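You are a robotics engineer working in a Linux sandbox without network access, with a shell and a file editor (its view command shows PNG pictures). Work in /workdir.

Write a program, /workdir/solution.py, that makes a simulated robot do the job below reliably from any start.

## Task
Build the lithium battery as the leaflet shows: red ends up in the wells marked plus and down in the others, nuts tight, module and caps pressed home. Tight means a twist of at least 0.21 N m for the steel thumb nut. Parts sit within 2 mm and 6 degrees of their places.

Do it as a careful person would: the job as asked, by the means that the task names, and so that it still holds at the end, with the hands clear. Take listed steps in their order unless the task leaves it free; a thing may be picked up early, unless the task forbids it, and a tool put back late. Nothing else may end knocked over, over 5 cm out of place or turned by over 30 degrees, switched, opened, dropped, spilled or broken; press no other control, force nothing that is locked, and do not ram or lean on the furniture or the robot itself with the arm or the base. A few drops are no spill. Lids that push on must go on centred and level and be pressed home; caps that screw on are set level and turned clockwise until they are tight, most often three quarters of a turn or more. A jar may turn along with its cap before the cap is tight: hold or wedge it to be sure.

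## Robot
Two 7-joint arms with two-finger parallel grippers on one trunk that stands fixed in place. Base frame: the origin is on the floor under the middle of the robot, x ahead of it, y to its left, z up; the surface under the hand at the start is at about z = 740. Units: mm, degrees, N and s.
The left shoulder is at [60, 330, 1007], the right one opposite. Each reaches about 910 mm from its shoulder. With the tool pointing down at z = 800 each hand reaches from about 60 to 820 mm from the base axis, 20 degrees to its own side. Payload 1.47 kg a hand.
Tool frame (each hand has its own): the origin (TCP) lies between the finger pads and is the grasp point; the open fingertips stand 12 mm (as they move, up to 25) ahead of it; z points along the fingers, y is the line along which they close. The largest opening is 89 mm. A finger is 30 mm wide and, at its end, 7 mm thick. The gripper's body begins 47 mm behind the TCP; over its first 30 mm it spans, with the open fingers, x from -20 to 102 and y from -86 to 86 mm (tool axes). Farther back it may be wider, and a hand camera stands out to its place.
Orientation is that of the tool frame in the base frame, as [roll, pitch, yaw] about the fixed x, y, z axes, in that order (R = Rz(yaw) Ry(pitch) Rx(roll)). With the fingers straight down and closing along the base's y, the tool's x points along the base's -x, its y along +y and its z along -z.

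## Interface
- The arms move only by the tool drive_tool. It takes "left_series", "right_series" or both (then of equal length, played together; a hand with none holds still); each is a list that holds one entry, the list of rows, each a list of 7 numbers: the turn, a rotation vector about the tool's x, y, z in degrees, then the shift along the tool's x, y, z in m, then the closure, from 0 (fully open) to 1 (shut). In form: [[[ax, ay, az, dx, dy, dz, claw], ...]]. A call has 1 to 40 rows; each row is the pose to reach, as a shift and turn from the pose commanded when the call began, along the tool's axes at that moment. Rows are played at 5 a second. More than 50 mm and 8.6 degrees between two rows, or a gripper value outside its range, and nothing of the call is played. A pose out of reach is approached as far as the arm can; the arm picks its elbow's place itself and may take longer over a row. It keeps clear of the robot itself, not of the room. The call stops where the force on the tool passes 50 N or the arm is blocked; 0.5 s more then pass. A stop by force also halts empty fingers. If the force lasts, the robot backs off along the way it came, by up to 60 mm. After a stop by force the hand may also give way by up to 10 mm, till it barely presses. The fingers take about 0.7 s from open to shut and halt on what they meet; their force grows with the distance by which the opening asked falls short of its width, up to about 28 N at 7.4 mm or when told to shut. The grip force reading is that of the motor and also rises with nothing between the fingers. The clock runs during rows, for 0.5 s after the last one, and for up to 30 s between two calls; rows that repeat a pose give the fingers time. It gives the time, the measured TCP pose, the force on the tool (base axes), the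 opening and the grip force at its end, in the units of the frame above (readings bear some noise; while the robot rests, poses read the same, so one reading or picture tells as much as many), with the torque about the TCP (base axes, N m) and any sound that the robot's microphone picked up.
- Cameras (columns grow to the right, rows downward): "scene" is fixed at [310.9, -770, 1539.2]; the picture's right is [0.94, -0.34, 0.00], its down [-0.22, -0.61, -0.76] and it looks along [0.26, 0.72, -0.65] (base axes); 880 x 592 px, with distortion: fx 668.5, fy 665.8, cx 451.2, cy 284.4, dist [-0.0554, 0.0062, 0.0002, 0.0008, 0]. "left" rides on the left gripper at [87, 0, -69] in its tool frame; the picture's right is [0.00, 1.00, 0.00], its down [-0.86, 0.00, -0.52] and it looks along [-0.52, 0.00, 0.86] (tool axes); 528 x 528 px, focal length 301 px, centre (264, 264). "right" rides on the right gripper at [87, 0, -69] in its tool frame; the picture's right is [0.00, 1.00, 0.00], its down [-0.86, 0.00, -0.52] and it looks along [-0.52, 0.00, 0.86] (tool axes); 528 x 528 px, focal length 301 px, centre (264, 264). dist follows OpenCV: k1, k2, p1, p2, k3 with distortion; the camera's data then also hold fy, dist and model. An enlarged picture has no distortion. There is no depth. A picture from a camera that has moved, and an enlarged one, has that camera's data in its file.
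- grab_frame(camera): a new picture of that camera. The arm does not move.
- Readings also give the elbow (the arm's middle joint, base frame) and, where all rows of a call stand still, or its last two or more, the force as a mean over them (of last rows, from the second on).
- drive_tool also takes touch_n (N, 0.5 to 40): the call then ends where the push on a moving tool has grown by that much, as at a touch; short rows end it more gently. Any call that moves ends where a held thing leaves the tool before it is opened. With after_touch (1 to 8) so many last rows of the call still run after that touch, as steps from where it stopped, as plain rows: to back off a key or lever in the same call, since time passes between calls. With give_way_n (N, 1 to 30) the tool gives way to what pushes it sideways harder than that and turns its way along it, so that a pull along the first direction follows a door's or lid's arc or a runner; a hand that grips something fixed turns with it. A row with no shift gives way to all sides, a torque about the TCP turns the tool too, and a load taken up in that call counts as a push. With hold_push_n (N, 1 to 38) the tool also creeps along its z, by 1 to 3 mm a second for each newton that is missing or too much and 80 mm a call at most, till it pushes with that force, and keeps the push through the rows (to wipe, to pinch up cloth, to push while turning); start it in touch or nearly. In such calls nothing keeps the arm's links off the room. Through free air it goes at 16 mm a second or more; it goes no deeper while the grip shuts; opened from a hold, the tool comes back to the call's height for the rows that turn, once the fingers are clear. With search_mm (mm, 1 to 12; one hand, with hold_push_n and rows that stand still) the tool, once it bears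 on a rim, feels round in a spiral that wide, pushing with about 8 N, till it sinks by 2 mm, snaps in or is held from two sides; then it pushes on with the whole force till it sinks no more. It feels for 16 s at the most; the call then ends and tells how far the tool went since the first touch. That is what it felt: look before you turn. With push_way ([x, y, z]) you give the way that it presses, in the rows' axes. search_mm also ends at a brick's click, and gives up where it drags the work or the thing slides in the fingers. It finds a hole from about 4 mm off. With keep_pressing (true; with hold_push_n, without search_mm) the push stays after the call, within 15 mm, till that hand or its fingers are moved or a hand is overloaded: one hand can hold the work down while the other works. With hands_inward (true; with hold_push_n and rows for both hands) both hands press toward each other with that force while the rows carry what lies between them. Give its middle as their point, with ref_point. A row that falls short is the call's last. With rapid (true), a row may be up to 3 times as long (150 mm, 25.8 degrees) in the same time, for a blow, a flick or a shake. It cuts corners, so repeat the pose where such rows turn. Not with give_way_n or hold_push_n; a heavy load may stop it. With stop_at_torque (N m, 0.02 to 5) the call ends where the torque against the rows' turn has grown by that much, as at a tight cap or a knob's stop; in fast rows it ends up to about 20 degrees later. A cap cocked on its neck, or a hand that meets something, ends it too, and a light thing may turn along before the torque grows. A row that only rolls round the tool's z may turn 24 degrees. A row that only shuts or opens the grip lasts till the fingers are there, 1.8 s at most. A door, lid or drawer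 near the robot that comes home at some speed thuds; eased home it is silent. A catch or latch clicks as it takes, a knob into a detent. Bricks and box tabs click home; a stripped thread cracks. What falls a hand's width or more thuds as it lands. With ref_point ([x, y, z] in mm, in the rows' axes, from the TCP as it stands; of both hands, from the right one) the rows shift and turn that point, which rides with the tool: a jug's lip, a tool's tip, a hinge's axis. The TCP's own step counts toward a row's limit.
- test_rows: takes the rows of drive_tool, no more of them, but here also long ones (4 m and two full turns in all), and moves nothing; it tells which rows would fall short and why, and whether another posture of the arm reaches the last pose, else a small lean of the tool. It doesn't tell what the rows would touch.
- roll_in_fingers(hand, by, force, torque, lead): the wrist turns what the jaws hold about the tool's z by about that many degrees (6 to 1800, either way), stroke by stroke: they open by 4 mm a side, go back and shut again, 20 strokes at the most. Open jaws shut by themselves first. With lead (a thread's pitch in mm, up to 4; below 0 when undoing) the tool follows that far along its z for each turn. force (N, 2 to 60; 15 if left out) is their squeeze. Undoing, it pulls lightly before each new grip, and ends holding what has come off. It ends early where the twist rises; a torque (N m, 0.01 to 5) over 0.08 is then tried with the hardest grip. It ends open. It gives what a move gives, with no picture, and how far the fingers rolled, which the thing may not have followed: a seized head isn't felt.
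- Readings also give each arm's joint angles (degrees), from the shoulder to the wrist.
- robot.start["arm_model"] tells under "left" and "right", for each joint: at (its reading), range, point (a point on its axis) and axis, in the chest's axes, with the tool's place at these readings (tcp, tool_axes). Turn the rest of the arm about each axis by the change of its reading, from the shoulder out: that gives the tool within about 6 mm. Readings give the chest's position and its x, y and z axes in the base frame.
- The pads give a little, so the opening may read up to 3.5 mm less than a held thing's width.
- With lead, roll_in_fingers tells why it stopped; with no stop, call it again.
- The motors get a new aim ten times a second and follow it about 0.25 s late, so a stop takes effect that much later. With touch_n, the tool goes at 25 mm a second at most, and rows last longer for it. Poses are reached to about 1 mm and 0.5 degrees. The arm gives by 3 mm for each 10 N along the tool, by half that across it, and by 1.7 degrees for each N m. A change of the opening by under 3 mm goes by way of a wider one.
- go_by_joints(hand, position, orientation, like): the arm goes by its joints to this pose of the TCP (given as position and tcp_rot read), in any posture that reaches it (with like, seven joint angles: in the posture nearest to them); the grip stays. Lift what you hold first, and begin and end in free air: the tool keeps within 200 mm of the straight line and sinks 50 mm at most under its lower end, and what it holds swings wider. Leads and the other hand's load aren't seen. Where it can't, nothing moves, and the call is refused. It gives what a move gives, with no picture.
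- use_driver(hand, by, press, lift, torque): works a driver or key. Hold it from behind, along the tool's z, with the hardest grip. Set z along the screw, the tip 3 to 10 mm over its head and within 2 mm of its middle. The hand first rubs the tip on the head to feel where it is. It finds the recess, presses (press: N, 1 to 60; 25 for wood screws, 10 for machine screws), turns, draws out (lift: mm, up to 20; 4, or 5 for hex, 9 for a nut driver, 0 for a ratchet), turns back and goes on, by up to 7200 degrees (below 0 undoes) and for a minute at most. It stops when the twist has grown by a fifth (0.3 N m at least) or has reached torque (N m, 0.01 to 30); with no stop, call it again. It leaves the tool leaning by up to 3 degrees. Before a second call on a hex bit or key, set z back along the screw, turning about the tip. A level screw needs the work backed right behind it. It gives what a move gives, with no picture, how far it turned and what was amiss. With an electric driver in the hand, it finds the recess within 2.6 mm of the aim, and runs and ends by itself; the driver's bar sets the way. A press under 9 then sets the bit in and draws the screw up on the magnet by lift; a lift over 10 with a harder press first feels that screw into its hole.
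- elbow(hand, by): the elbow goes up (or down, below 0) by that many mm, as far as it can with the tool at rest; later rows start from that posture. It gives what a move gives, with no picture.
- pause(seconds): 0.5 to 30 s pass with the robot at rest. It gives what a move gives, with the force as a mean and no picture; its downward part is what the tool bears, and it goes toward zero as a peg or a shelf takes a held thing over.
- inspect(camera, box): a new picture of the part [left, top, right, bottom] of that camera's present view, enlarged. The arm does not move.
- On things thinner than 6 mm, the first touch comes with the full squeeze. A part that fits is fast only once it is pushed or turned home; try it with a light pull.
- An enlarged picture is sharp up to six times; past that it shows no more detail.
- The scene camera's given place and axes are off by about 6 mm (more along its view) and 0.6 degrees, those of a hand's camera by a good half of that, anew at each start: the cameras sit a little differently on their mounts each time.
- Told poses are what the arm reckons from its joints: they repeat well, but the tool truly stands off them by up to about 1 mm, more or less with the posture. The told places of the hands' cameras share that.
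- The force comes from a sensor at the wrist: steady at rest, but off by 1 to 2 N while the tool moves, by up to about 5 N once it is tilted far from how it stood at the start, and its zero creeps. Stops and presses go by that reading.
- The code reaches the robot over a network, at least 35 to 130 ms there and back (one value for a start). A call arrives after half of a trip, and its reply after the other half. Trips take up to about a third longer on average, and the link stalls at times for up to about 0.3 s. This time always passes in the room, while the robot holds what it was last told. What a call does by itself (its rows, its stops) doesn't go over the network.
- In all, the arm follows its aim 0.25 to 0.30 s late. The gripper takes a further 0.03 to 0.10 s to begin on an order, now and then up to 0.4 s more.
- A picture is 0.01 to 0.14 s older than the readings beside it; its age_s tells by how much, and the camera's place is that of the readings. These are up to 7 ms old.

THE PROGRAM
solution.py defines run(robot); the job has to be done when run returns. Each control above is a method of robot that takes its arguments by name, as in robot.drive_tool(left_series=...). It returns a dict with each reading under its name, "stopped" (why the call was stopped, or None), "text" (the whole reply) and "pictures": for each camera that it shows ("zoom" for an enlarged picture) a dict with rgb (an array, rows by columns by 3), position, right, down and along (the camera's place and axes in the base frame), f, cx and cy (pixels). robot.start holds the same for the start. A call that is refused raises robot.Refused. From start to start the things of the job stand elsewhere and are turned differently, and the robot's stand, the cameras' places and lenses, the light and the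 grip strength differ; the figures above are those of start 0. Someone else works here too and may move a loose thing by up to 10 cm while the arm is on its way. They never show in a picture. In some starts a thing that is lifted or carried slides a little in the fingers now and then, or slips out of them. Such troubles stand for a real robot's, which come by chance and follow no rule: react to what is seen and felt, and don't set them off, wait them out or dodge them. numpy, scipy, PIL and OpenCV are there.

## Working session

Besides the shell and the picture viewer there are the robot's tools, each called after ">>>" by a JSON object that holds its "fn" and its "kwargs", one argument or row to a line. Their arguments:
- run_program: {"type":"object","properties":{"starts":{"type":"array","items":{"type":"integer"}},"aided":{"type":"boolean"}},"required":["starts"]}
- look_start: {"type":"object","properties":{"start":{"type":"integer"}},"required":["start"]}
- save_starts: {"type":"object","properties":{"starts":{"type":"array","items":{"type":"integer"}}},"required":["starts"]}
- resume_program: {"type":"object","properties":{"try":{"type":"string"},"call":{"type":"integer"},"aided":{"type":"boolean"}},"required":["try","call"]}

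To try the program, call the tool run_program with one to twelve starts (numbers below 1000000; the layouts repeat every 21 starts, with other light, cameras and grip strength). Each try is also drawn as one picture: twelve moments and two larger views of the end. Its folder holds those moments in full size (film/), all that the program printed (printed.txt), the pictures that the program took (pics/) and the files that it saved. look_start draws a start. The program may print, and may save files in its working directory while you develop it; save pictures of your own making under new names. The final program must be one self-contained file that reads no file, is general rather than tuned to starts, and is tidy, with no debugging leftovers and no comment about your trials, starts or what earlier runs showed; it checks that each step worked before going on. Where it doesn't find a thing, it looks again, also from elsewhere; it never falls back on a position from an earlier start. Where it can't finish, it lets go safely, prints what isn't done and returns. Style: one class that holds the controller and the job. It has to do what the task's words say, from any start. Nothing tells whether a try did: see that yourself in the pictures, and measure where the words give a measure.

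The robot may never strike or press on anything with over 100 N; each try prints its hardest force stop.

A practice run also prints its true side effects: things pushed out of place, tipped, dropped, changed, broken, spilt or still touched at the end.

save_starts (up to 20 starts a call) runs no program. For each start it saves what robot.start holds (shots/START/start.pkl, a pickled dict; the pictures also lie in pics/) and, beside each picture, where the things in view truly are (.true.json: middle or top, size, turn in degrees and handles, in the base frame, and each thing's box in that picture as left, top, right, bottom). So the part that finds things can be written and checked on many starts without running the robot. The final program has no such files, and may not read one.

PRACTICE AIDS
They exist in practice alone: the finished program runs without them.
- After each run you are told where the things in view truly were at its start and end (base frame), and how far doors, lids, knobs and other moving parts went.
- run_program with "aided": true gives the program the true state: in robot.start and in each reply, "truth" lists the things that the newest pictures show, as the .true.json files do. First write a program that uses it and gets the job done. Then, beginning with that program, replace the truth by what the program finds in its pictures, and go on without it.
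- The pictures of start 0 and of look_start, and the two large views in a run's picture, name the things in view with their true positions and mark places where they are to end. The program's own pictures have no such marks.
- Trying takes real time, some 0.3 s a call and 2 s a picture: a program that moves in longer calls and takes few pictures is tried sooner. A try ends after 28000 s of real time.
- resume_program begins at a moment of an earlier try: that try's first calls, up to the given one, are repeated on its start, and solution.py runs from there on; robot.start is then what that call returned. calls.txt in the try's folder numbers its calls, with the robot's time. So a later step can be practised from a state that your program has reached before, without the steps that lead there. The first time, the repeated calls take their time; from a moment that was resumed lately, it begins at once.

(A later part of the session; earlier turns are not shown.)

View /workdir/view/sc6.png

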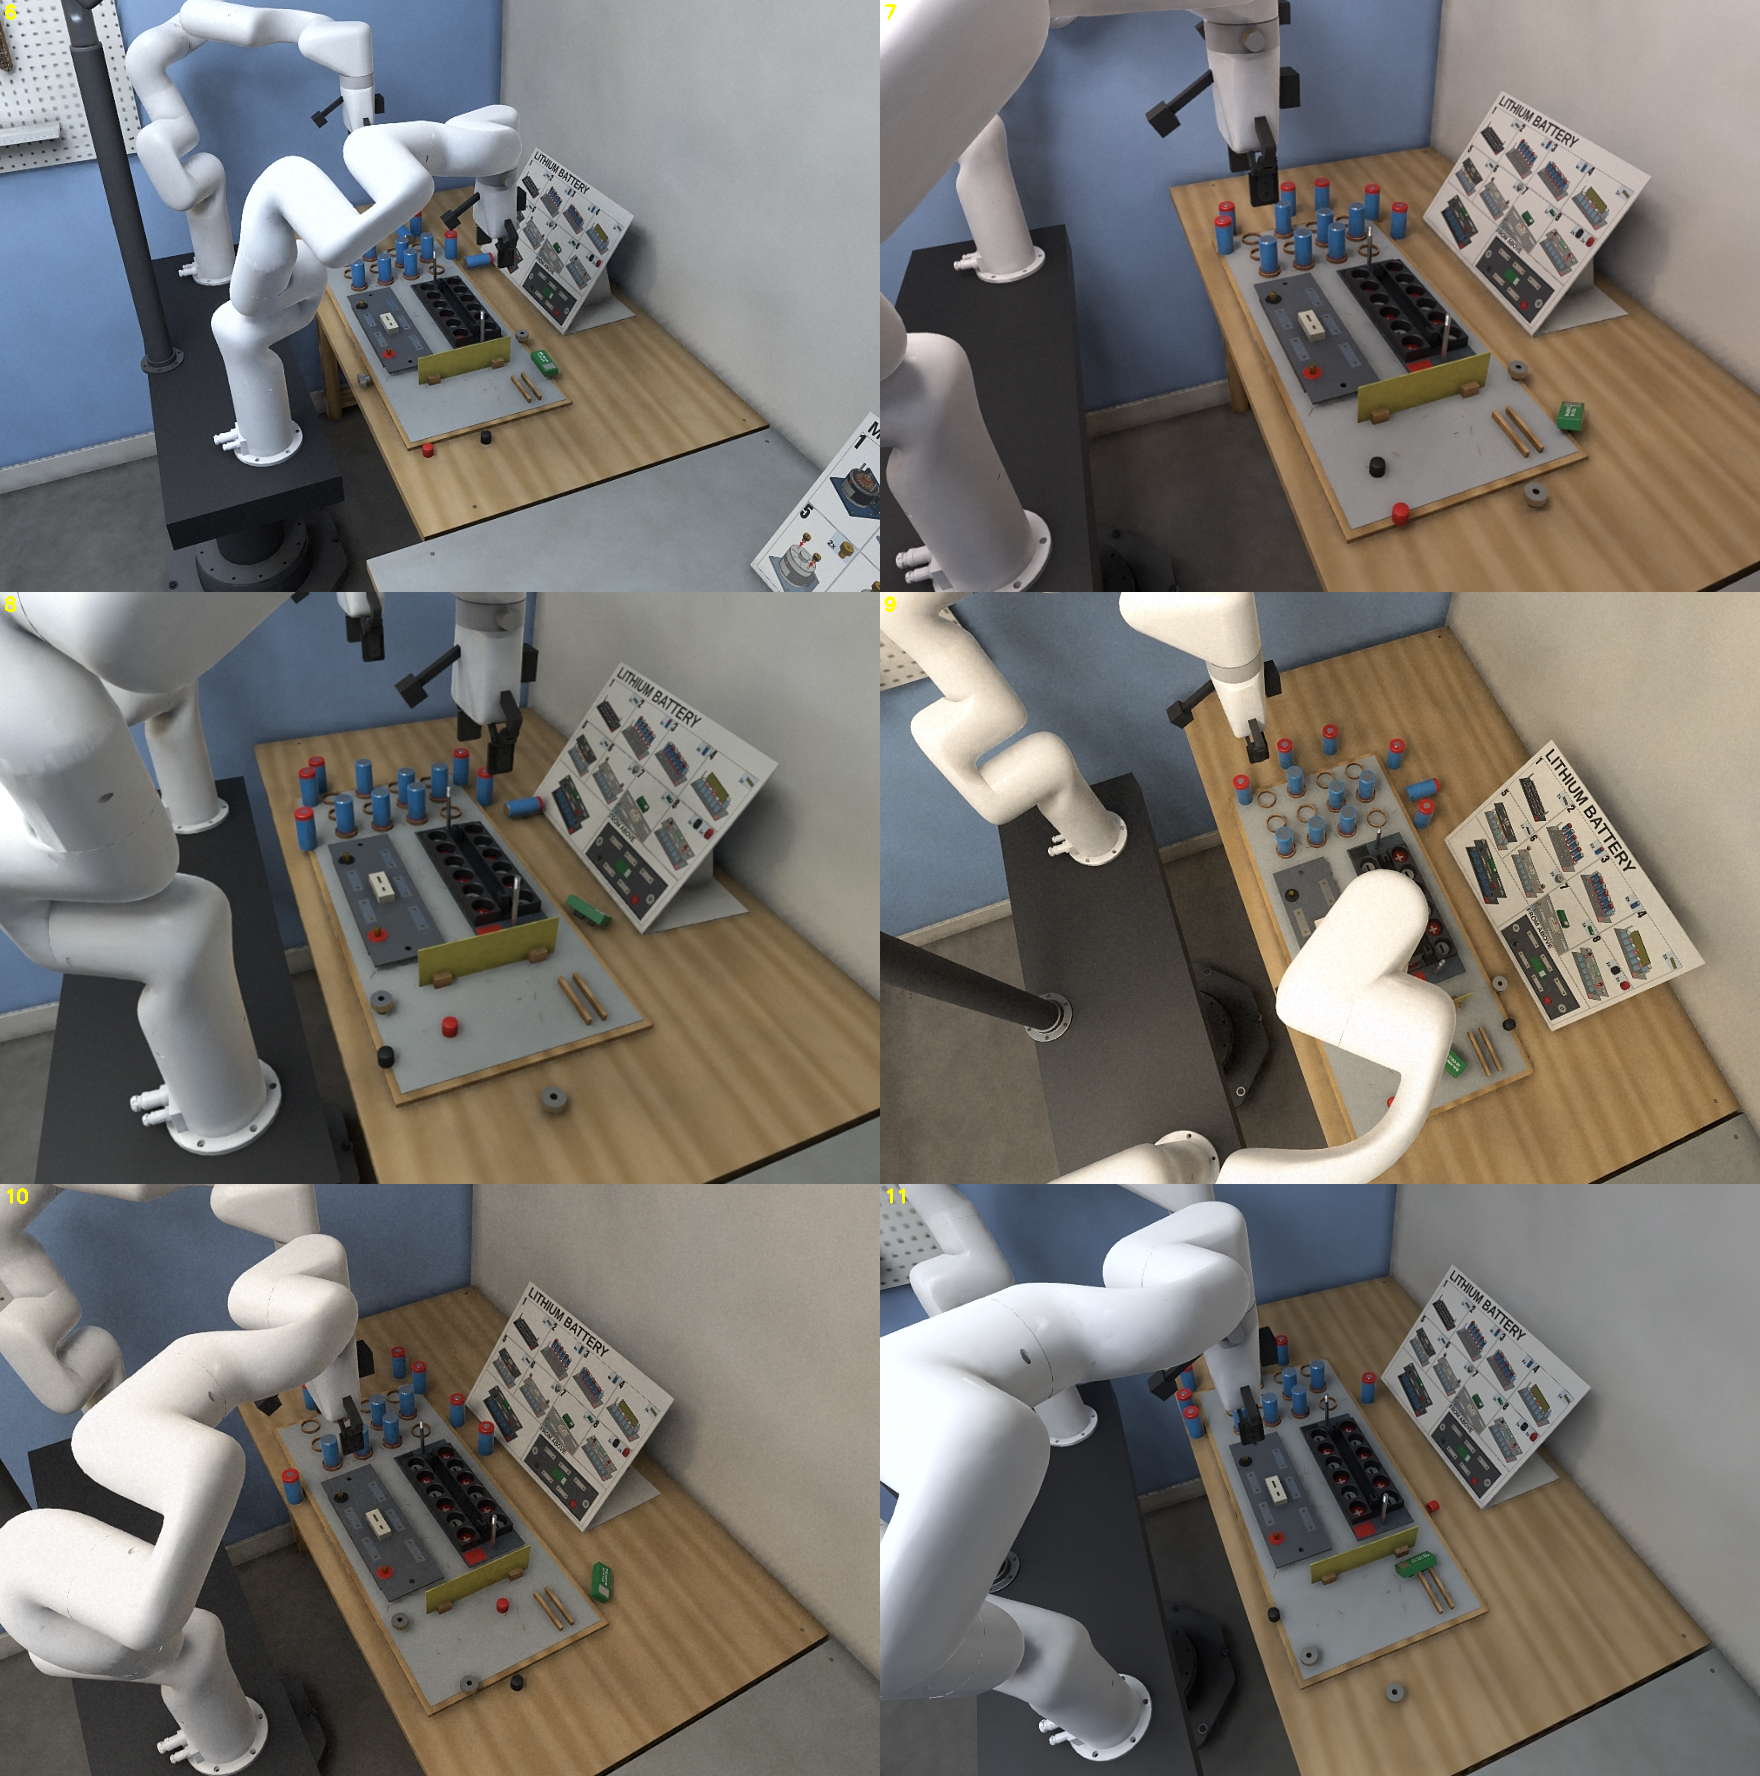

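View /workdir/view/sc12.png

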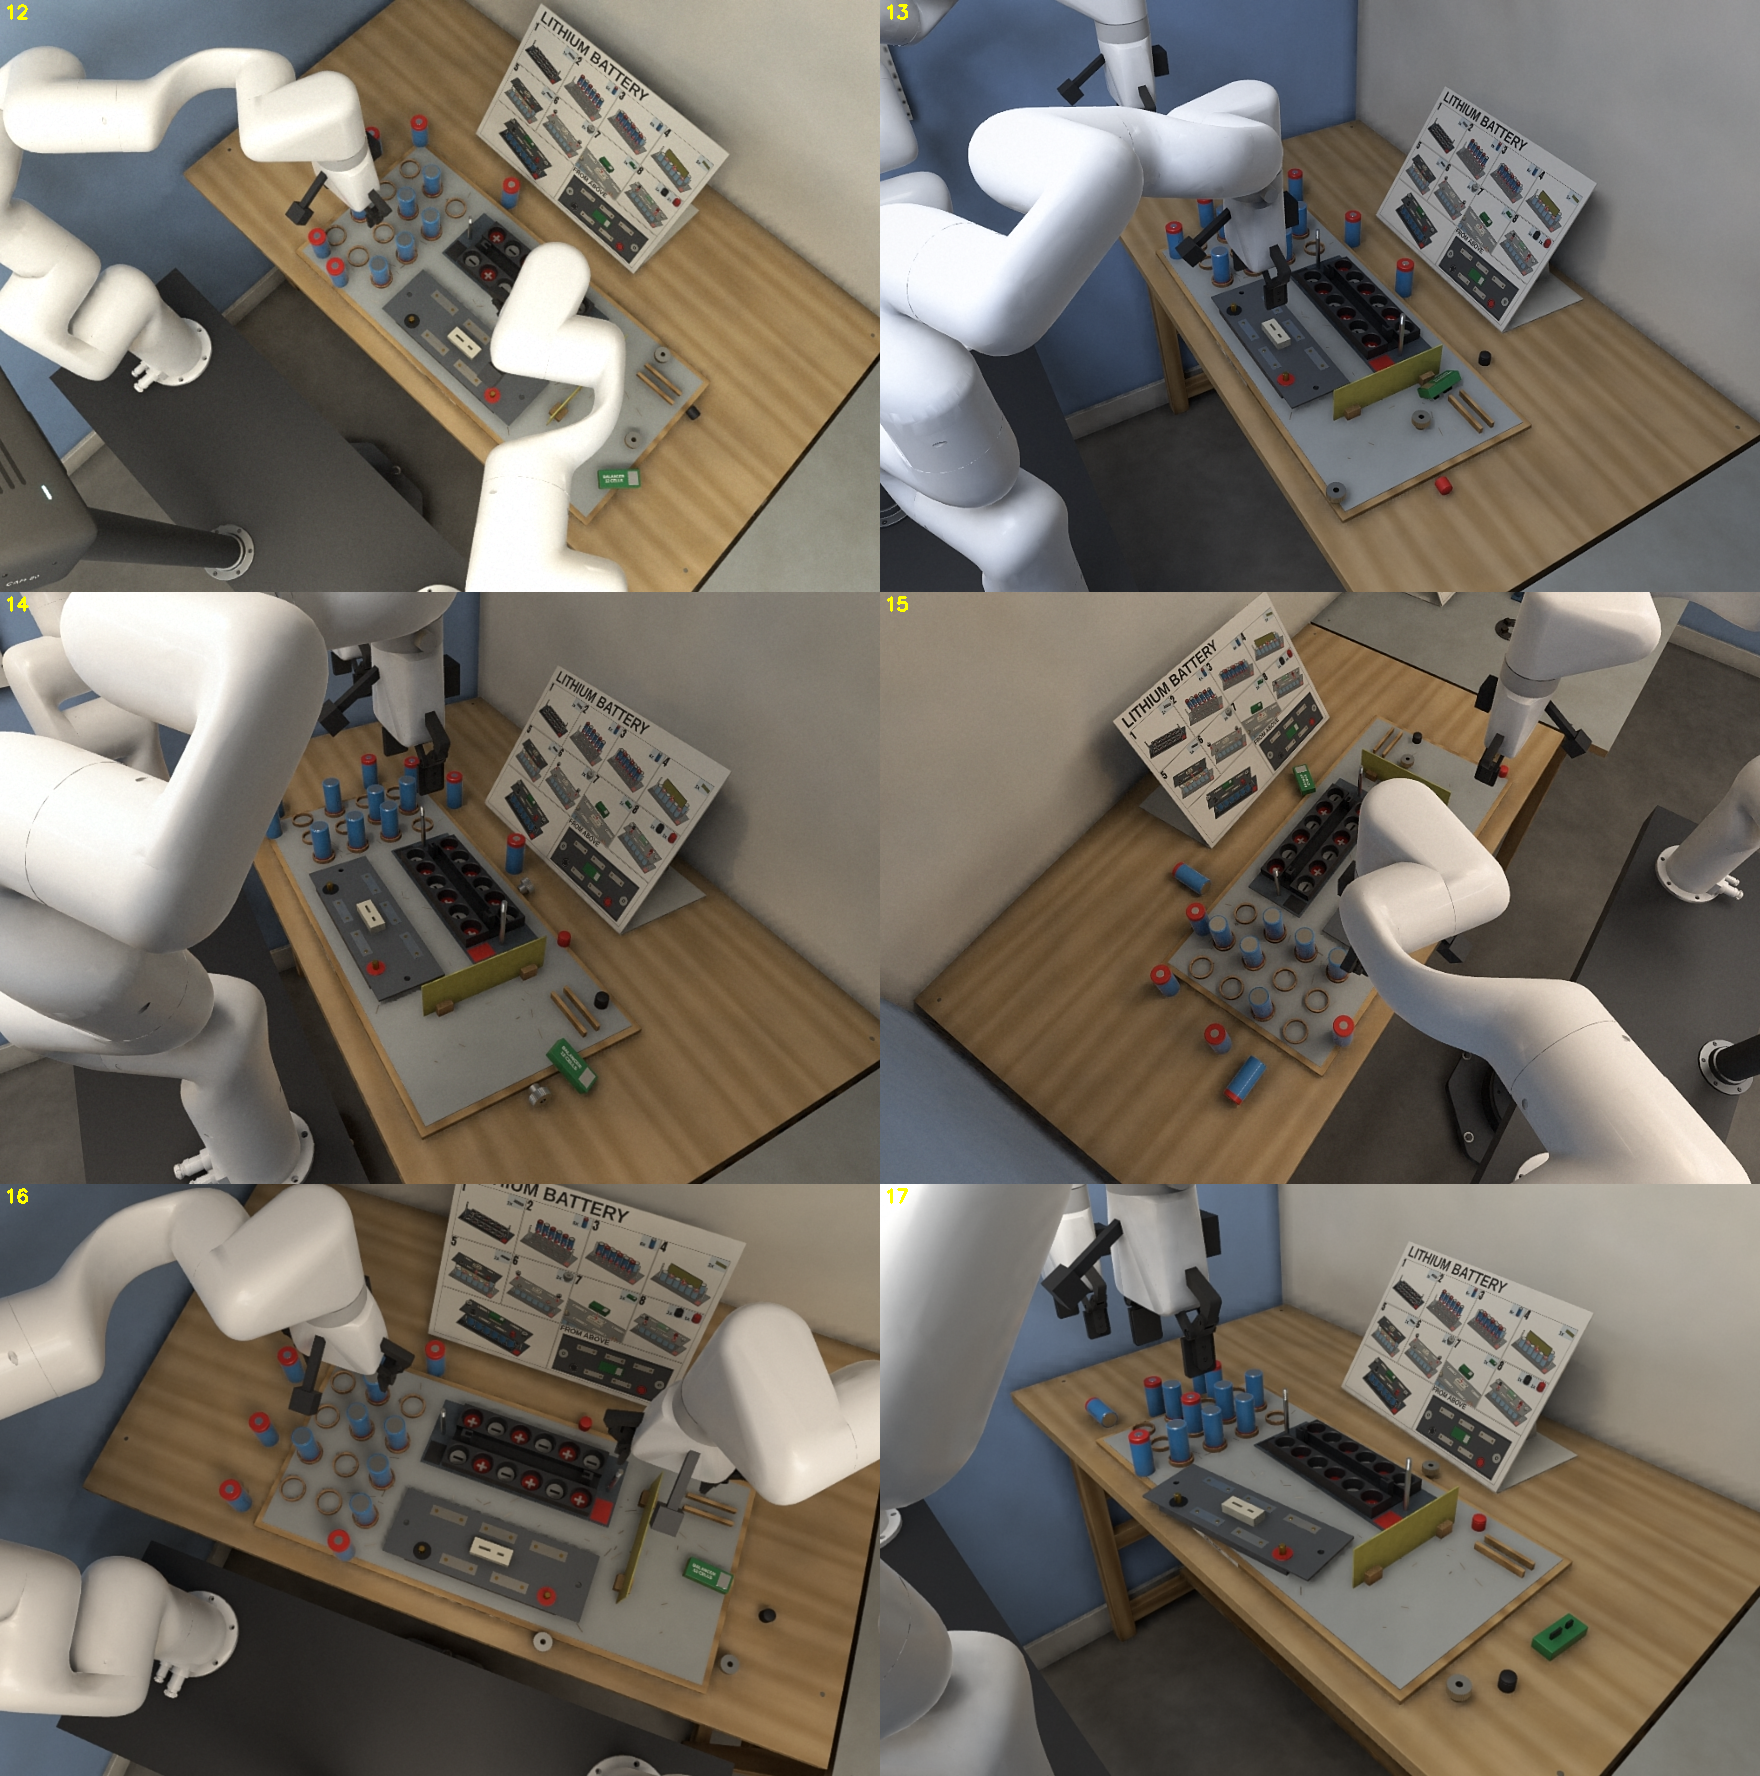

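View /workdir/view/sc18.png

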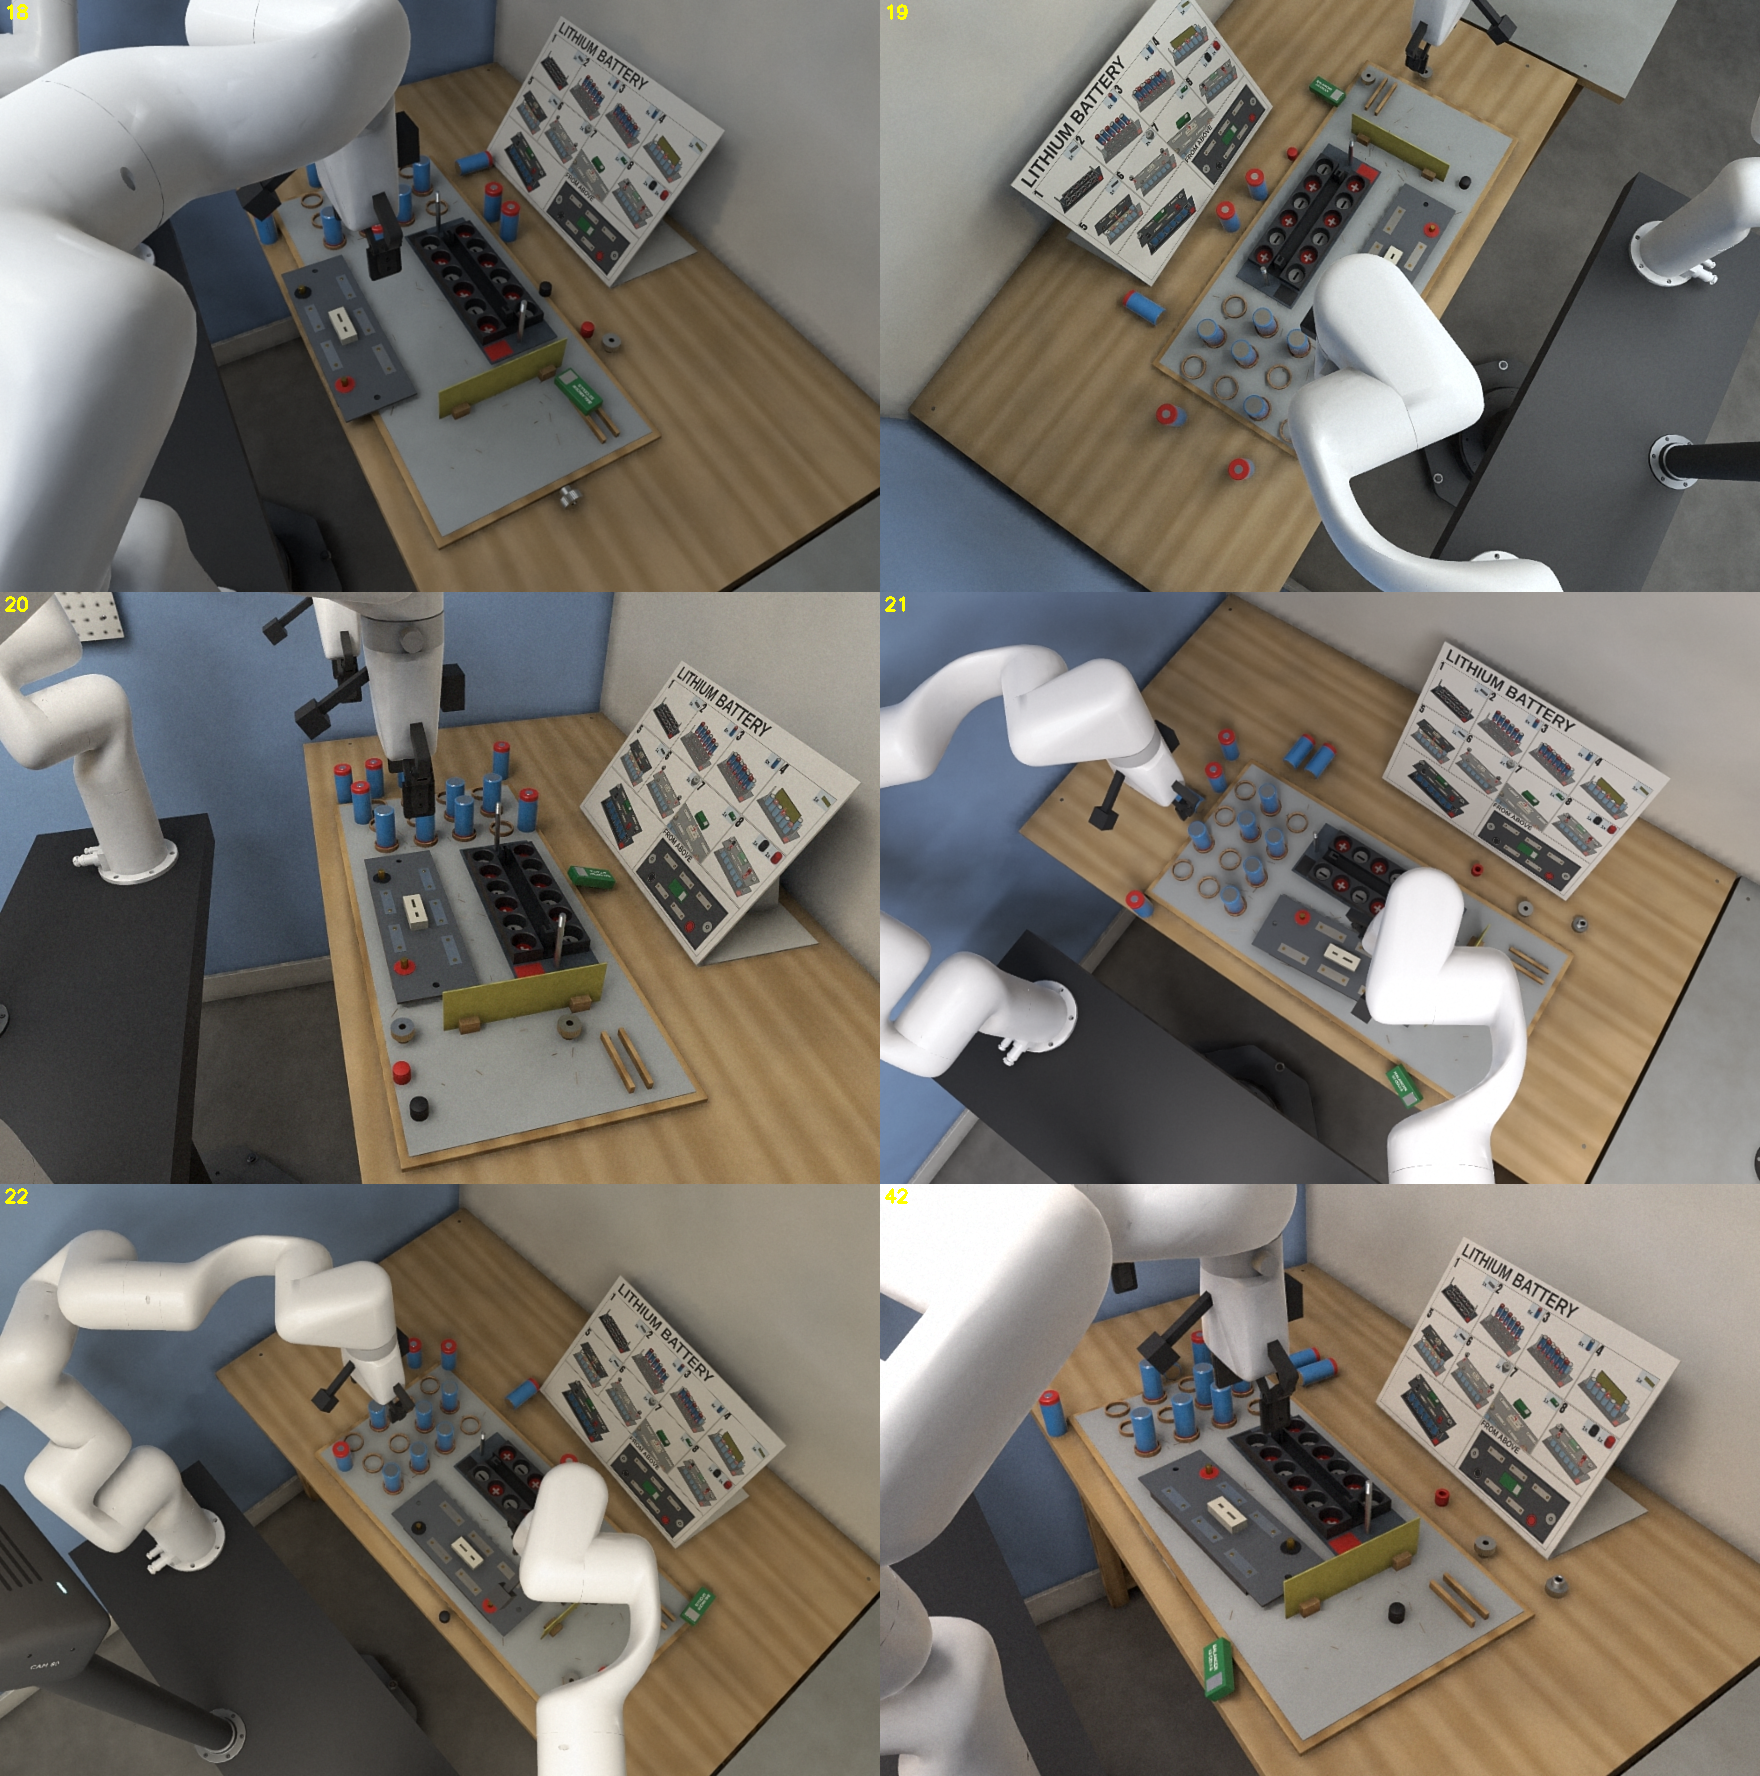

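```bash
cd /workdir && python3 - <<'E'
import json,pickle
for i in list(range(23))+[42]:
    T={}
    for c in ['scene','left','right']:
        for t in json.load(open(f'shots/{i}/pics/000_{c}.true.json'))['things']:
            T[(t['name'],tuple(t['centre']))]=t
    d=pickle.load(open(f'shots/{i}/start.pkl','rb'))
    print('==',i,d['left_position'],d['right_position'],d['chest position'],d['pictures']['scene']['position'])
    print('  cells',' '.join(f"({t['centre'][0]:.0f},{t['centre'][1]:.0f},{t['centre'][2]:.0f},{'U' if t['tilt']==0 else 'D' if t['tilt']==180 else 'L%d/%d'%(t['yaw'],t['tilt'])})" for t in T.values() if t['name']=='lithium cell'))
    for t in T.values():
        if t['name']!='lithium cell': print('  ',t['name'],t['centre'],t['size'],t['yaw'],t['tilt'])
E
```

```text
== 0 [419.2, 196.3, 1029.8] [450.6, -106.0, 1023.0] [-0.1, 0.0, 1007.1] [ 310.9 -770.  1539.2]
  cells (317,301,775,U) (598,340,775,U) (415,162,786,D) (481,286,786,D) (669,363,775,U) (481,162,786,D) (539,372,756,L179/90) (547,224,786,D) (547,162,786,D) (741,247,756,L-91/90) (613,224,786,D) (747,200,756,L-90/90)
   cell divider [520.0, -239.0, 784.0] [200.0, 2.0, 66.0] 0.0 0
   contact lid [439.0, -56.0, 765.0] [310.0, 106.0, 28.0] 96.0 0
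   steel thumb nut [734.0, -381.0, 751.0] [28.0, 28.0, 22.0] -111.0 180
   steel thumb nut [701.0, -282.0, 751.0] [28.0, 28.0, 22.0] 64.0 0
== 1 [409.8, 215.1, 1082.4] [369.5, -131.2, 1081.4] [-0.1, -0.0, 1007.0] [  78.6 -741.6 1383.3]
  cells (373,259,786,U) (740,147,756,L-90/90) (415,162,786,D) (481,286,786,D) (631,355,775,U) (481,162,786,D) (573,371,775,U) (547,224,786,D) (547,162,786,D) (675,-41,786,U) (613,224,786,D) (677,300,786,U)
   cell divider [520.0, -239.0, 784.0] [200.0, 2.0, 66.0] 0.0 0
   contact lid [425.0, -39.0, 765.0] [310.0, 106.0, 28.0] -90.0 0
   steel thumb nut [405.0, -327.0, 762.0] [28.0, 28.0, 22.0] -157.0 0
   steel thumb nut [649.0, -282.0, 762.0] [28.0, 28.0, 22.0] -146.0 0
== 2 [434.5, 159.5, 1022.3] [415.4, -202.5, 1029.3] [-0.1, -0.1, 1007.1] [ -29.9   -8.8 1487.5]
  cells (395,319,775,U) (273,157,775,U) (365,112,786,D) (431,236,786,D) (515,303,775,U) (431,112,786,D) (299,245,786,U) (497,174,786,D) (497,112,786,D) (334,303,775,U) (563,174,786,D) (648,122,775,U)
   cell divider [470.0, -289.0, 784.0] [200.0, 2.0, 66.0] 0.0 0
   contact lid [375.0, -89.0, 765.0] [310.0, 106.0, 28.0] -90.0 0
   steel thumb nut [417.0, -461.0, 752.0] [28.0, 28.0, 22.0] 163.0 64
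   steel thumb nut [612.0, -467.0, 751.0] [28.0, 28.0, 22.0] 137.0 0
== 3 [431.3, 167.0, 1035.4] [422.2, -189.1, 1006.2] [0.1, 0.0, 1007.0] [ 139.5 -829.4 1411. ]
  cells (560,383,756,L-180/90) (575,250,786,U) (315,162,786,D) (381,286,786,D) (253,228,786,U) (381,162,786,D) (610,91,775,U) (447,224,786,D) (447,162,786,D) (405,360,775,U) (513,224,786,D) (332,355,775,U)
   cell divider [420.0, -239.0, 784.0] [200.0, 2.0, 66.0] 0.0 0
   contact lid [325.0, -39.0, 765.0] [310.0, 106.0, 28.0] -90.0 0
   steel thumb nut [370.0, -451.0, 751.0] [28.0, 28.0, 22.0] 17.0 180
   steel thumb nut [612.0, -102.0, 751.0] [28.0, 28.0, 22.0] 75.0 0
== 4 [430.4, 170.6, 1077.2] [425.7, -181.2, 1067.9] [-0.0, 0.1, 1006.9] [ 385.3 -792.8 1475.2]
  cells (723,149,786,U) (540,370,775,U) (465,162,786,D) (531,286,786,D) (373,134,775,U) (531,162,786,D) (780,78,756,L-90/90) (597,224,786,D) (597,162,786,D) (728,304,786,U) (663,224,786,D) (702,369,775,U)
   cell divider [570.0, -239.0, 784.0] [200.0, 2.0, 66.0] 0.0 0
   contact lid [475.0, -39.0, 765.0] [310.0, 106.0, 28.0] -90.0 0
   steel thumb nut [760.0, -45.0, 751.0] [28.0, 28.0, 22.0] -117.0 0
   steel thumb nut [410.0, -286.0, 762.0] [28.0, 28.0, 22.0] 177.0 0
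== 5 [461.1, 269.0, 1010.4] [430.1, -171.5, 1030.8] [-0.1, -0.1, 1007.1] [ -66.8 -663.1 1914.6]
  cells (343,179,786,U) (323,-26,775,U) (415,162,786,D) (481,286,786,D) (320,286,775,U) (481,162,786,D) (490,367,775,U) (547,224,786,D) (547,162,786,D) (613,224,786,D) (674,363,775,U)
   cell divider [520.0, -239.0, 784.0] [200.0, 2.0, 66.0] 0.0 0
   contact lid [425.0, -39.0, 765.0] [310.0, 106.0, 28.0] -90.0 0
   steel thumb nut [465.0, -294.0, 762.0] [28.0, 28.0, 22.0] 26.0 0
   steel thumb nut [556.0, -416.0, 754.0] [28.0, 28.0, 22.0] 179.0 90
   balancer module [715.0, -122.0, 751.0] [68.0, 30.0, 26.0] 53.0 36
== 6 [417.5, 200.4, 1066.1] [546.9, -251.4, 1003.4] [-0.1, -0.0, 1007.1] [  -24.  -1437.9  1735.5]
  cells (589,331,775,U) (551,319,756,L180/90) (365,112,786,D) (431,236,786,D) (676,111,756,L-91/90) (431,112,786,D) (351,303,775,U) (497,174,786,D) (497,112,786,D) (446,314,775,U) (563,174,786,D) (623,163,786,U)
   cell divider [470.0, -289.0, 784.0] [200.0, 2.0, 66.0] 0.0 0
   contact lid [375.0, -89.0, 765.0] [310.0, 106.0, 28.0] -90.0 0
   steel thumb nut [273.0, -236.0, 754.0] [28.0, 28.0, 22.0] 91.0 90
   steel thumb nut [625.0, -235.0, 762.0] [28.0, 28.0, 22.0] -38.0 0
== 7 [566.3, 287.9, 1065.2] [429.7, -174.2, 1080.0] [0.0, -0.0, 1007.0] [ 277.  -844.5 1393.1]
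  cells (481,291,775,U) (457,214,786,U) (515,112,786,D) (581,236,786,D) (697,327,775,U) (581,112,786,D) (623,334,775,U) (647,174,786,D) (647,112,786,D) (802,165,775,U) (713,174,786,D) (775,239,786,U)
   cell divider [620.0, -289.0, 784.0] [200.0, 2.0, 66.0] 0.0 0
   contact lid [525.0, -89.0, 765.0] [310.0, 106.0, 28.0] -90.0 0
   steel thumb nut [773.0, -291.0, 762.0] [28.0, 28.0, 22.0] -162.0 0
   steel thumb nut [672.0, -478.0, 751.0] [28.0, 28.0, 22.0] 2.0 0
== 8 [365.0, 141.9, 1089.2] [441.0, -140.6, 1034.6] [0.1, 0.2, 1007.0] [ 140.4 -814.3 1379.3]
  cells (574,269,786,U) (274,285,786,U) (315,162,786,D) (381,286,786,D) (243,141,786,U) (381,162,786,D) (649,132,756,L91/90) (447,224,786,D) (447,162,786,D) (596,197,775,U) (513,224,786,D) (302,348,775,U)
   cell divider [420.0, -239.0, 784.0] [200.0, 2.0, 66.0] 0.0 0
   contact lid [325.0, -39.0, 765.0] [310.0, 106.0, 28.0] -90.0 0
   steel thumb nut [405.0, -457.0, 751.0] [28.0, 28.0, 22.0] 81.0 0
   steel thumb nut [263.0, -262.0, 762.0] [28.0, 28.0, 22.0] -167.0 0
== 9 [400.0, 233.2, 1055.2] [417.7, -198.8, 1071.3] [0.0, -0.1, 1007.0] [ 320.3 -323.8 1772.9]
  cells (374,304,786,U) (486,364,775,U) (415,162,786,D) (481,286,786,D) (704,281,775,U) (481,162,786,D) (587,364,775,U) (547,224,786,D) (547,162,786,D) (727,191,756,L90/90) (613,224,786,D) (700,127,775,U)
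   cell divider [520.0, -239.0, 784.0] [200.0, 2.0, 66.0] 0.0 0
   contact lid [425.0, -39.0, 765.0] [310.0, 106.0, 28.0] -90.0 0
   steel thumb nut [382.0, -413.0, 751.0] [28.0, 28.0, 22.0] -82.0 0
   steel thumb nut [689.0, -237.0, 751.0] [28.0, 28.0, 22.0] -117.0 0
== 10 [432.9, 163.7, 1051.6] [361.9, -147.8, 1096.7] [-0.1, -0.1, 1007.0] [ 149.5 -884.2 1788.4]
  cells (661,315,775,U) (447,310,775,U) (415,112,786,D) (481,236,786,D) (708,8,775,U) (481,112,786,D) (672,233,786,U) (547,174,786,D) (547,112,786,D) (699,111,775,U) (613,174,786,D) (319,70,775,U)
   cell divider [520.0, -289.0, 784.0] [200.0, 2.0, 66.0] 0.0 0
   contact lid [425.0, -89.0, 765.0] [310.0, 106.0, 28.0] -90.0 0
   steel thumb nut [371.0, -290.0, 762.0] [28.0, 28.0, 22.0] 13.0 0
   steel thumb nut [415.0, -442.0, 762.0] [28.0, 28.0, 22.0] -65.0 0
== 11 [406.4, 221.1, 1037.5] [374.9, -111.3, 1067.4] [-0.0, -0.1, 1007.0] [ 288.4 -657.  1602. ]
  cells (318,257,775,U) (340,349,775,U) (415,162,786,D) (481,286,786,D) (572,356,775,U) (481,162,786,D) (708,154,775,U) (547,224,786,D) (547,162,786,D) (492,340,775,U) (613,224,786,D) (320,197,775,U)
   cell divider [520.0, -239.0, 784.0] [200.0, 2.0, 66.0] 0.0 0
   contact lid [425.0, -39.0, 765.0] [310.0, 106.0, 28.0] -90.0 0
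   steel thumb nut [369.0, -363.0, 762.0] [28.0, 28.0, 22.0] -106.0 0
   steel thumb nut [469.0, -461.0, 751.0] [28.0, 28.0, 22.0] 171.0 0
== 12 [420.2, 194.5, 1024.4] [434.0, -161.3, 1035.6] [0.0, -0.0, 1006.9] [ 130.9 -306.7 2096. ]
  cells (538,372,775,U) (360,215,786,U) (415,162,786,D) (481,286,786,D) (700,102,775,U) (481,162,786,D) (377,281,786,U) (547,224,786,D) (547,162,786,D) (597,370,775,U) (613,224,786,D) (674,317,786,U)
   cell divider [520.0, -239.0, 784.0] [200.0, 2.0, 66.0] 0.0 0
   contact lid [425.0, -39.0, 765.0] [310.0, 106.0, 28.0] -90.0 0
   steel thumb nut [651.0, -305.0, 762.0] [28.0, 28.0, 22.0] -91.0 0
   steel thumb nut [499.0, -363.0, 762.0] [28.0, 28.0, 22.0] -120.0 0
== 13 [407.6, 219.0, 1097.6] [451.1, -103.7, 997.9] [0.1, -0.1, 1006.9] [ 110.6 -884.8 1667.5]
  cells (473,331,786,U) (634,427,775,U) (515,212,786,D) (581,336,786,D) (571,414,775,U) (581,212,786,D) (797,205,775,U) (647,274,786,D) (647,212,786,D) (776,406,775,U) (713,274,786,D) (796,23,775,U)
   cell divider [620.0, -189.0, 784.0] [200.0, 2.0, 66.0] 0.0 0
   contact lid [525.0, 11.0, 765.0] [310.0, 106.0, 28.0] -90.0 0
   steel thumb nut [449.0, -316.0, 762.0] [28.0, 28.0, 22.0] 14.0 0
   steel thumb nut [628.0, -266.0, 762.0] [28.0, 28.0, 22.0] 79.0 0
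== 14 [417.6, 199.9, 1058.1] [367.5, -134.9, 1092.5] [0.1, 0.0, 1007.0] [ 101.2 -750.  1500.1]
  cells (279,346,775,U) (254,272,786,U) (315,162,786,D) (381,286,786,D) (608,211,775,U) (381,162,786,D) (485,353,775,U) (447,224,786,D) (447,162,786,D) (551,284,786,U) (513,224,786,D) (608,-17,775,U)
   cell divider [420.0, -239.0, 784.0] [200.0, 2.0, 66.0] 0.0 0
   contact lid [325.0, -39.0, 765.0] [310.0, 106.0, 28.0] -90.0 0
   steel thumb nut [591.0, -78.0, 753.0] [28.0, 28.0, 22.0] -71.0 70
   steel thumb nut [394.0, -417.0, 754.0] [28.0, 28.0, 22.0] -179.0 90
== 15 [447.2, 222.9, 1005.9] [445.5, -123.7, 1028.5] [-0.2, -0.2, 1006.9] [ 332.4  502.5 1680.8]
  cells (739,392,775,U) (842,210,756,L89/90) (515,212,786,D) (581,336,786,D) (760,276,786,U) (581,212,786,D) (605,418,775,U) (647,274,786,D) (647,212,786,D) (536,443,756,L-1/90) (713,274,786,D) (447,301,786,U)
   cell divider [620.0, -189.0, 784.0] [200.0, 2.0, 66.0] 0.0 0
   contact lid [525.0, 11.0, 765.0] [310.0, 106.0, 28.0] -90.0 0
   steel thumb nut [508.0, -392.0, 751.0] [28.0, 28.0, 22.0] -125.0 0
   steel thumb nut [646.0, -253.0, 762.0] [28.0, 28.0, 22.0] -154.0 0
== 16 [421.1, 192.9, 1040.3] [419.7, -196.1, 1067.2] [-0.2, -0.0, 1006.8] [  80.7  -64.4 1808.4]
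  cells (573,242,786,U) (269,356,775,U) (315,162,786,D) (381,286,786,D) (384,363,775,U) (381,162,786,D) (504,371,775,U) (447,224,786,D) (447,162,786,D) (596,154,775,U) (513,224,786,D) (253,170,786,U)
   cell divider [420.0, -239.0, 784.0] [200.0, 2.0, 66.0] 0.0 0
   contact lid [325.0, -39.0, 765.0] [310.0, 106.0, 28.0] -90.0 0
   steel thumb nut [228.0, -153.0, 751.0] [28.0, 28.0, 22.0] 117.0 0
   steel thumb nut [291.0, -417.0, 751.0] [28.0, 28.0, 22.0] 51.0 0
== 17 [416.0, 202.6, 1014.0] [367.1, -136.4, 1101.2] [-0.1, 0.0, 1007.0] [  61.7 -712.4 1387.3]
  cells (488,390,756,L-2/90) (685,363,775,U) (515,162,786,D) (581,286,786,D) (581,224,786,U) (581,162,786,D) (680,306,786,U) (647,224,786,D) (647,162,786,D) (574,342,775,U) (713,224,786,D) (455,174,786,U)
   cell divider [620.0, -239.0, 784.0] [200.0, 2.0, 66.0] 0.0 0
   contact lid [497.0, -36.0, 765.0] [310.0, 106.0, 28.0] -77.0 0
   steel thumb nut [795.0, -128.0, 751.0] [28.0, 28.0, 22.0] -73.0 0
   steel thumb nut [496.0, -433.0, 751.0] [28.0, 28.0, 22.0] 20.0 0
== 18 [563.3, 336.5, 1035.0] [359.0, -155.7, 1091.6] [0.1, -0.1, 1007.0] [ 214.7 -616.2 1536.4]
  cells (316,285,775,U) (699,98,775,U) (415,212,786,D) (481,336,786,D) (699,157,775,U) (481,212,786,D) (445,400,775,U) (547,274,786,D) (547,212,786,D) (737,300,756,L91/90) (613,274,786,D) (475,149,786,U)
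   cell divider [520.0, -189.0, 784.0] [200.0, 2.0, 66.0] 0.0 0
   contact lid [357.0, 11.0, 765.0] [310.0, 106.0, 28.0] -91.0 0
   steel thumb nut [515.0, -366.0, 754.0] [28.0, 28.0, 22.0] -179.0 90
   steel thumb nut [708.0, -190.0, 751.0] [28.0, 28.0, 22.0] 25.0 0
== 19 [426.2, 181.9, 1059.8] [573.7, -297.1, 1014.4] [-0.1, -0.1, 1007.0] [ 381.5  283.  1755.1]
  cells (642,370,775,U) (499,379,775,U) (465,162,786,D) (531,286,786,D) (760,35,775,U) (531,162,786,D) (797,247,756,L91/90) (597,224,786,D) (597,162,786,D) (421,278,786,U) (663,224,786,D) (752,-44,775,U)
   cell divider [570.0, -239.0, 784.0] [200.0, 2.0, 66.0] 0.0 0
   contact lid [475.0, -39.0, 765.0] [310.0, 106.0, 28.0] -90.0 0
   steel thumb nut [700.0, -352.0, 762.0] [28.0, 28.0, 22.0] -45.0 0
   steel thumb nut [613.0, -426.0, 751.0] [28.0, 28.0, 22.0] 104.0 0
== 20 [430.3, 316.1, 1017.3] [461.8, -33.7, 1031.8] [0.0, -0.2, 1007.1] [ 363.8 -651.  1374.9]
  cells (536,476,775,U) (438,352,786,U) (465,262,786,D) (531,386,786,D) (474,453,775,U) (531,262,786,D) (707,259,786,U) (597,324,786,D) (597,262,786,D) (722,463,775,U) (663,324,786,D) (416,445,775,U)
   cell divider [570.0, -139.0, 784.0] [200.0, 2.0, 66.0] 0.0 0
   contact lid [475.0, 61.0, 765.0] [310.0, 106.0, 28.0] -90.0 0
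   steel thumb nut [421.0, -140.0, 762.0] [28.0, 28.0, 22.0] 9.0 0
   steel thumb nut [611.0, -181.0, 762.0] [28.0, 28.0, 22.0] -68.0 0
== 21 [454.4, 281.1, 1018.4] [438.2, -148.1, 1022.1] [-0.2, -0.0, 1006.8] [ 244.9 -172.4 1889.6]
  cells (317,301,775,U) (598,340,775,U) (415,162,786,D) (481,286,786,D) (669,363,775,U) (481,162,786,D) (539,372,756,L179/90) (547,224,786,D) (547,162,786,D) (741,247,756,L-91/90) (613,224,786,D) (747,200,756,L-90/90)
   cell divider [520.0, -239.0, 784.0] [200.0, 2.0, 66.0] 0.0 0
   contact lid [439.0, -56.0, 765.0] [310.0, 106.0, 28.0] 96.0 0
   steel thumb nut [734.0, -381.0, 751.0] [28.0, 28.0, 22.0] -111.0 180
   steel thumb nut [701.0, -282.0, 751.0] [28.0, 28.0, 22.0] 64.0 0
== 22 [426.0, 180.9, 1061.0] [415.0, -205.3, 1082.5] [0.0, 0.0, 1006.9] [ 104.3 -366.7 2120.8]
  cells (373,259,786,U) (740,147,756,L-90/90) (415,162,786,D) (481,286,786,D) (631,355,775,U) (481,162,786,D) (573,371,775,U) (547,224,786,D) (547,162,786,D) (675,-41,786,U) (613,224,786,D) (677,300,786,U)
   cell divider [520.0, -239.0, 784.0] [200.0, 2.0, 66.0] 0.0 0
   contact lid [425.0, -39.0, 765.0] [310.0, 106.0, 28.0] -90.0 0
   steel thumb nut [405.0, -327.0, 762.0] [28.0, 28.0, 22.0] -157.0 0
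   steel thumb nut [649.0, -282.0, 762.0] [28.0, 28.0, 22.0] -146.0 0
== 42 [420.0, 196.7, 1035.4] [429.2, -172.9, 1034.5] [0.1, -0.1, 1007.2] [ 132.8 -766.1 1482. ]
  cells (317,301,775,U) (598,340,775,U) (415,162,786,D) (481,286,786,D) (669,363,775,U) (481,162,786,D) (539,372,756,L179/90) (547,224,786,D) (547,162,786,D) (741,247,756,L-91/90) (613,224,786,D) (747,200,756,L-90/90)
   cell divider [520.0, -239.0, 784.0] [200.0, 2.0, 66.0] 0.0 0
   contact lid [439.0, -56.0, 765.0] [310.0, 106.0, 28.0] 96.0 0
   steel thumb nut [734.0, -381.0, 751.0] [28.0, 28.0, 22.0] -111.0 180
   steel thumb nut [701.0, -282.0, 751.0] [28.0, 28.0, 22.0] 64.0 0
```

```bash
cd /workdir && cat > solution.py <<'E'
import numpy as np, cv2, time
from scipy.spatial.transform import Rotation as Rot

def pose(r, h):
    return np.array(r[h+'_position'],float), Rot.from_euler('xyz', r[h+'_tcp_rot'], degrees=True)

def save(name, pic):
    cv2.imwrite(name+'.png', pic['rgb'][:,:,::-1])

def run(robot):
    r = robot.start
    for i,box in enumerate([[260,15,390,110],[375,15,505,110],[275,95,395,195],[380,95,500,195]]):
        z = robot.inspect(camera='scene', box=box)
        print(z['text'][:300]); print({k:(v.shape if k=='rgb' else v) for k,v in z['pictures']['zoom'].items()})
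    t=time.time()
    r = robot.drive_tool(right_series=[[[0,0,0,0,0.02,0,0],[0,0,0,0,0.04,0,0]]])
    print(time.time()-t)
    print(r['text']); print(r.keys(), r['pictures'].keys())
    t=time.time()
    r = robot.grab_frame(camera='right')
    print(time.time()-t)
    print(r['text']); print(r.keys(), r['pictures'].keys())
    r = robot.test_rows(right_series=[[[0,0,0,-0.8,0.02,0,0],[0,90,0,0,0.04,0,0]]])
    print(r['text']); print(r.keys())
    print([a for a in dir(robot)])
E
```

```text
(no output)
```

>>> {"fn": "run_program", "kwargs": {
  "starts": [2],
  "aided": true
}}

```text
start 2: the program ran to its end; ended at 2 s after 7 calls; force stops 0; side effects: none; picture: runs/003_start2/film.png
truly, at the start (base frame, mm): lithium cell middle [395.0, 319.0, 775.0], turned 33.0 degrees; lithium cell middle [273.0, 157.0, 775.0], turned 135.0 degrees; lithium cell middle [365.0, 112.0, 786.0], turned 25.0 degrees; lithium cell middle [431.0, 236.0, 786.0], turned -166.0 degrees; lithium cell middle [515.0, 303.0, 775.0], turned 116.0 degrees; lithium cell middle [431.0, 112.0, 786.0], turned 51.0 degrees; lithium cell middle [299.0, 245.0, 786.0], turned -116.0 degrees; lithium cell middle [497.0, 174.0, 786.0], turned 44.0 degrees; lithium cell middle [497.0, 112.0, 786.0], turned -51.0 degrees; lithium cell middle [334.0, 303.0, 775.0], turned -33.0 degrees; lithium cell middle [563.0, 174.0, 786.0], turned -3.0 degrees; lithium cell middle [648.0, 122.0, 775.0], turned -90.0 degrees; cell divider middle [470.0, -289.0, 784.0], turned 0.0 degrees; contact lid middle [375.0, -89.0, 765.0], turned -90.0 degrees; steel thumb nut middle [417.0, -461.0, 752.0], turned 163.0 degrees; steel thumb nut middle [612.0, -467.0, 751.0], turned 137.0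 degrees
truly, at the end (base frame, mm): lithium cell middle [395.0, 319.0, 775.0], turned 33.0 degrees; lithium cell middle [273.0, 157.0, 775.0], turned 135.0 degrees; lithium cell middle [365.0, 112.0, 786.0], turned 25.0 degrees; lithium cell middle [431.0, 236.0, 786.0], turned -166.0 degrees; lithium cell middle [515.0, 303.0, 775.0], turned 116.0 degrees; lithium cell middle [431.0, 112.0, 786.0], turned 51.0 degrees; lithium cell middle [299.0, 245.0, 786.0], turned -116.0 degrees; lithium cell middle [497.0, 174.0, 786.0], turned 44.0 degrees; lithium cell middle [497.0, 112.0, 786.0], turned -51.0 degrees; lithium cell middle [334.0, 303.0, 775.0], turned -33.0 degrees; lithium cell middle [563.0, 174.0, 786.0], turned -3.0 degrees; lithium cell middle [648.0, 122.0, 775.0], turned -90.0 degrees; cell divider middle [470.0, -289.0, 784.0], turned 0.0 degrees; contact lid middle [375.0, -89.0, 765.0], turned -90.0 degrees; steel thumb nut middle [417.0, -461.0, 752.0], turned 163.0 degrees; steel thumb nut middle [612.0, -467.0, 751.0], turned 137.0 degrees
, 'along': array([ 0.5331, -0.0648, -0.8436]), 'f': 2710.1, 'cx': 1108.2, 'cy': 1097.0, 'age_s': 0.102, 'rgb': (587, 880, 3)}
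5.74 times; it has an f, cx and cy of its own
{'position': array([ -29.9,   -8.7, 1487.5]), 'right': array([-0.1207, -0.9927,  0.    ]), 'down': array([-0.8374,  0.1018, -0.537 ]), 'along': array([ 0.5331, -0.0648, -0.8436]), 'f': 2743.9, 'cx': 505.6, 'cy': 1102.8, 'age_s': 0.112, 'rgb': (587, 880, 3)}
0.9630308151245117
time_s: 1.5
left_position: [434.5, 159.4, 1022.3]
left_tcp_rot: [180.0, 0.0, -180.0]
left_ft_force: [-0.3, 0.1, 0.0]
left_moment: [-0.02, -0.05, 0.0]
left_finger_gap: 88.9
left_finger_force: 0.1
left_joint angles: [39.7, -13.2, -13.7, 121.3, -3.3, 71.6, -152.6]
left_elbow: [54.8, 350.9, 1303.9]
right_position: [415.8, -162.9, 1029.7]
right_tcp_rot: [-179.8, 0.0, -179.8]
right_ft_force: [0.0, -0.1, -0.2]
right_moment: [0.02, -0.02, 0.0]
right_finger_gap: 88.9
right_finger_force: 0.1
right_joint angles: [83.3, -26.8, -48.1, 122.7, -20.3, 76.8, -136.9]
right_elbow: [87.0, -435.0, 1284.0]
right joints allow a turn about the tool's z of: [330.0, -80.0]
chest position: [-0.1, -0.1, 1007.1]
chest axes: [[1.0, 0.0, 0.0], [0.0, 1.0, 0.0], [0.0, 0.0, 1.0]]
head pan, tilt: [-6.9, 57.5]
dict_keys(['stopped', 'text', 'time_s', 'left_position', 'left_tcp_rot', 'left_ft_force', 'left_moment', 'left_finger_gap', 'left_finger_force', 'left_joint angles', 'left_elbow', 'right_position', 'right_tcp_rot', 'right_ft_force', 'right_moment', 'right_finger_gap', 'right_finger_force', 'right_joint angles', 'right_elbow', "right joints allow a turn about the tool's z of", 'chest position', 'chest axes', 'head pan, tilt', 'truth', 'pictures']) dict_keys([])
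0.8919894695281982
taken
dict_keys(['stopped', 'text', 'taken', 'truth', 'pictures']) dict_keys(['right'])
right hand would fall short: row 1, 2 (row 1: the arm is stretched; short by 513.0 mm and 0.0 degrees; another posture of the arm reaches the last pose)
dict_keys(['stopped', 'text', 'right hand would fall short', 'truth', 'pictures'])
['Refused', '__class__', '__delattr__', '__dict__', '__dir__', '__doc__', '__eq__', '__firstlineno__', '__format__', '__ge__', '__getattr__', '__getattribute__', '__getstate__', '__gt__', '__hash__', '__init__', '__init_subclass__', '__le__', '__lt__', '__module__', '__ne__', '__new__', '__reduce__', '__reduce_ex__', '__repr__', '__setattr__', '__sizeof__', '__static_attributes__', '__str__', '__subclasshook__', '__weakref__', '_answer', '_n', 'start']
```

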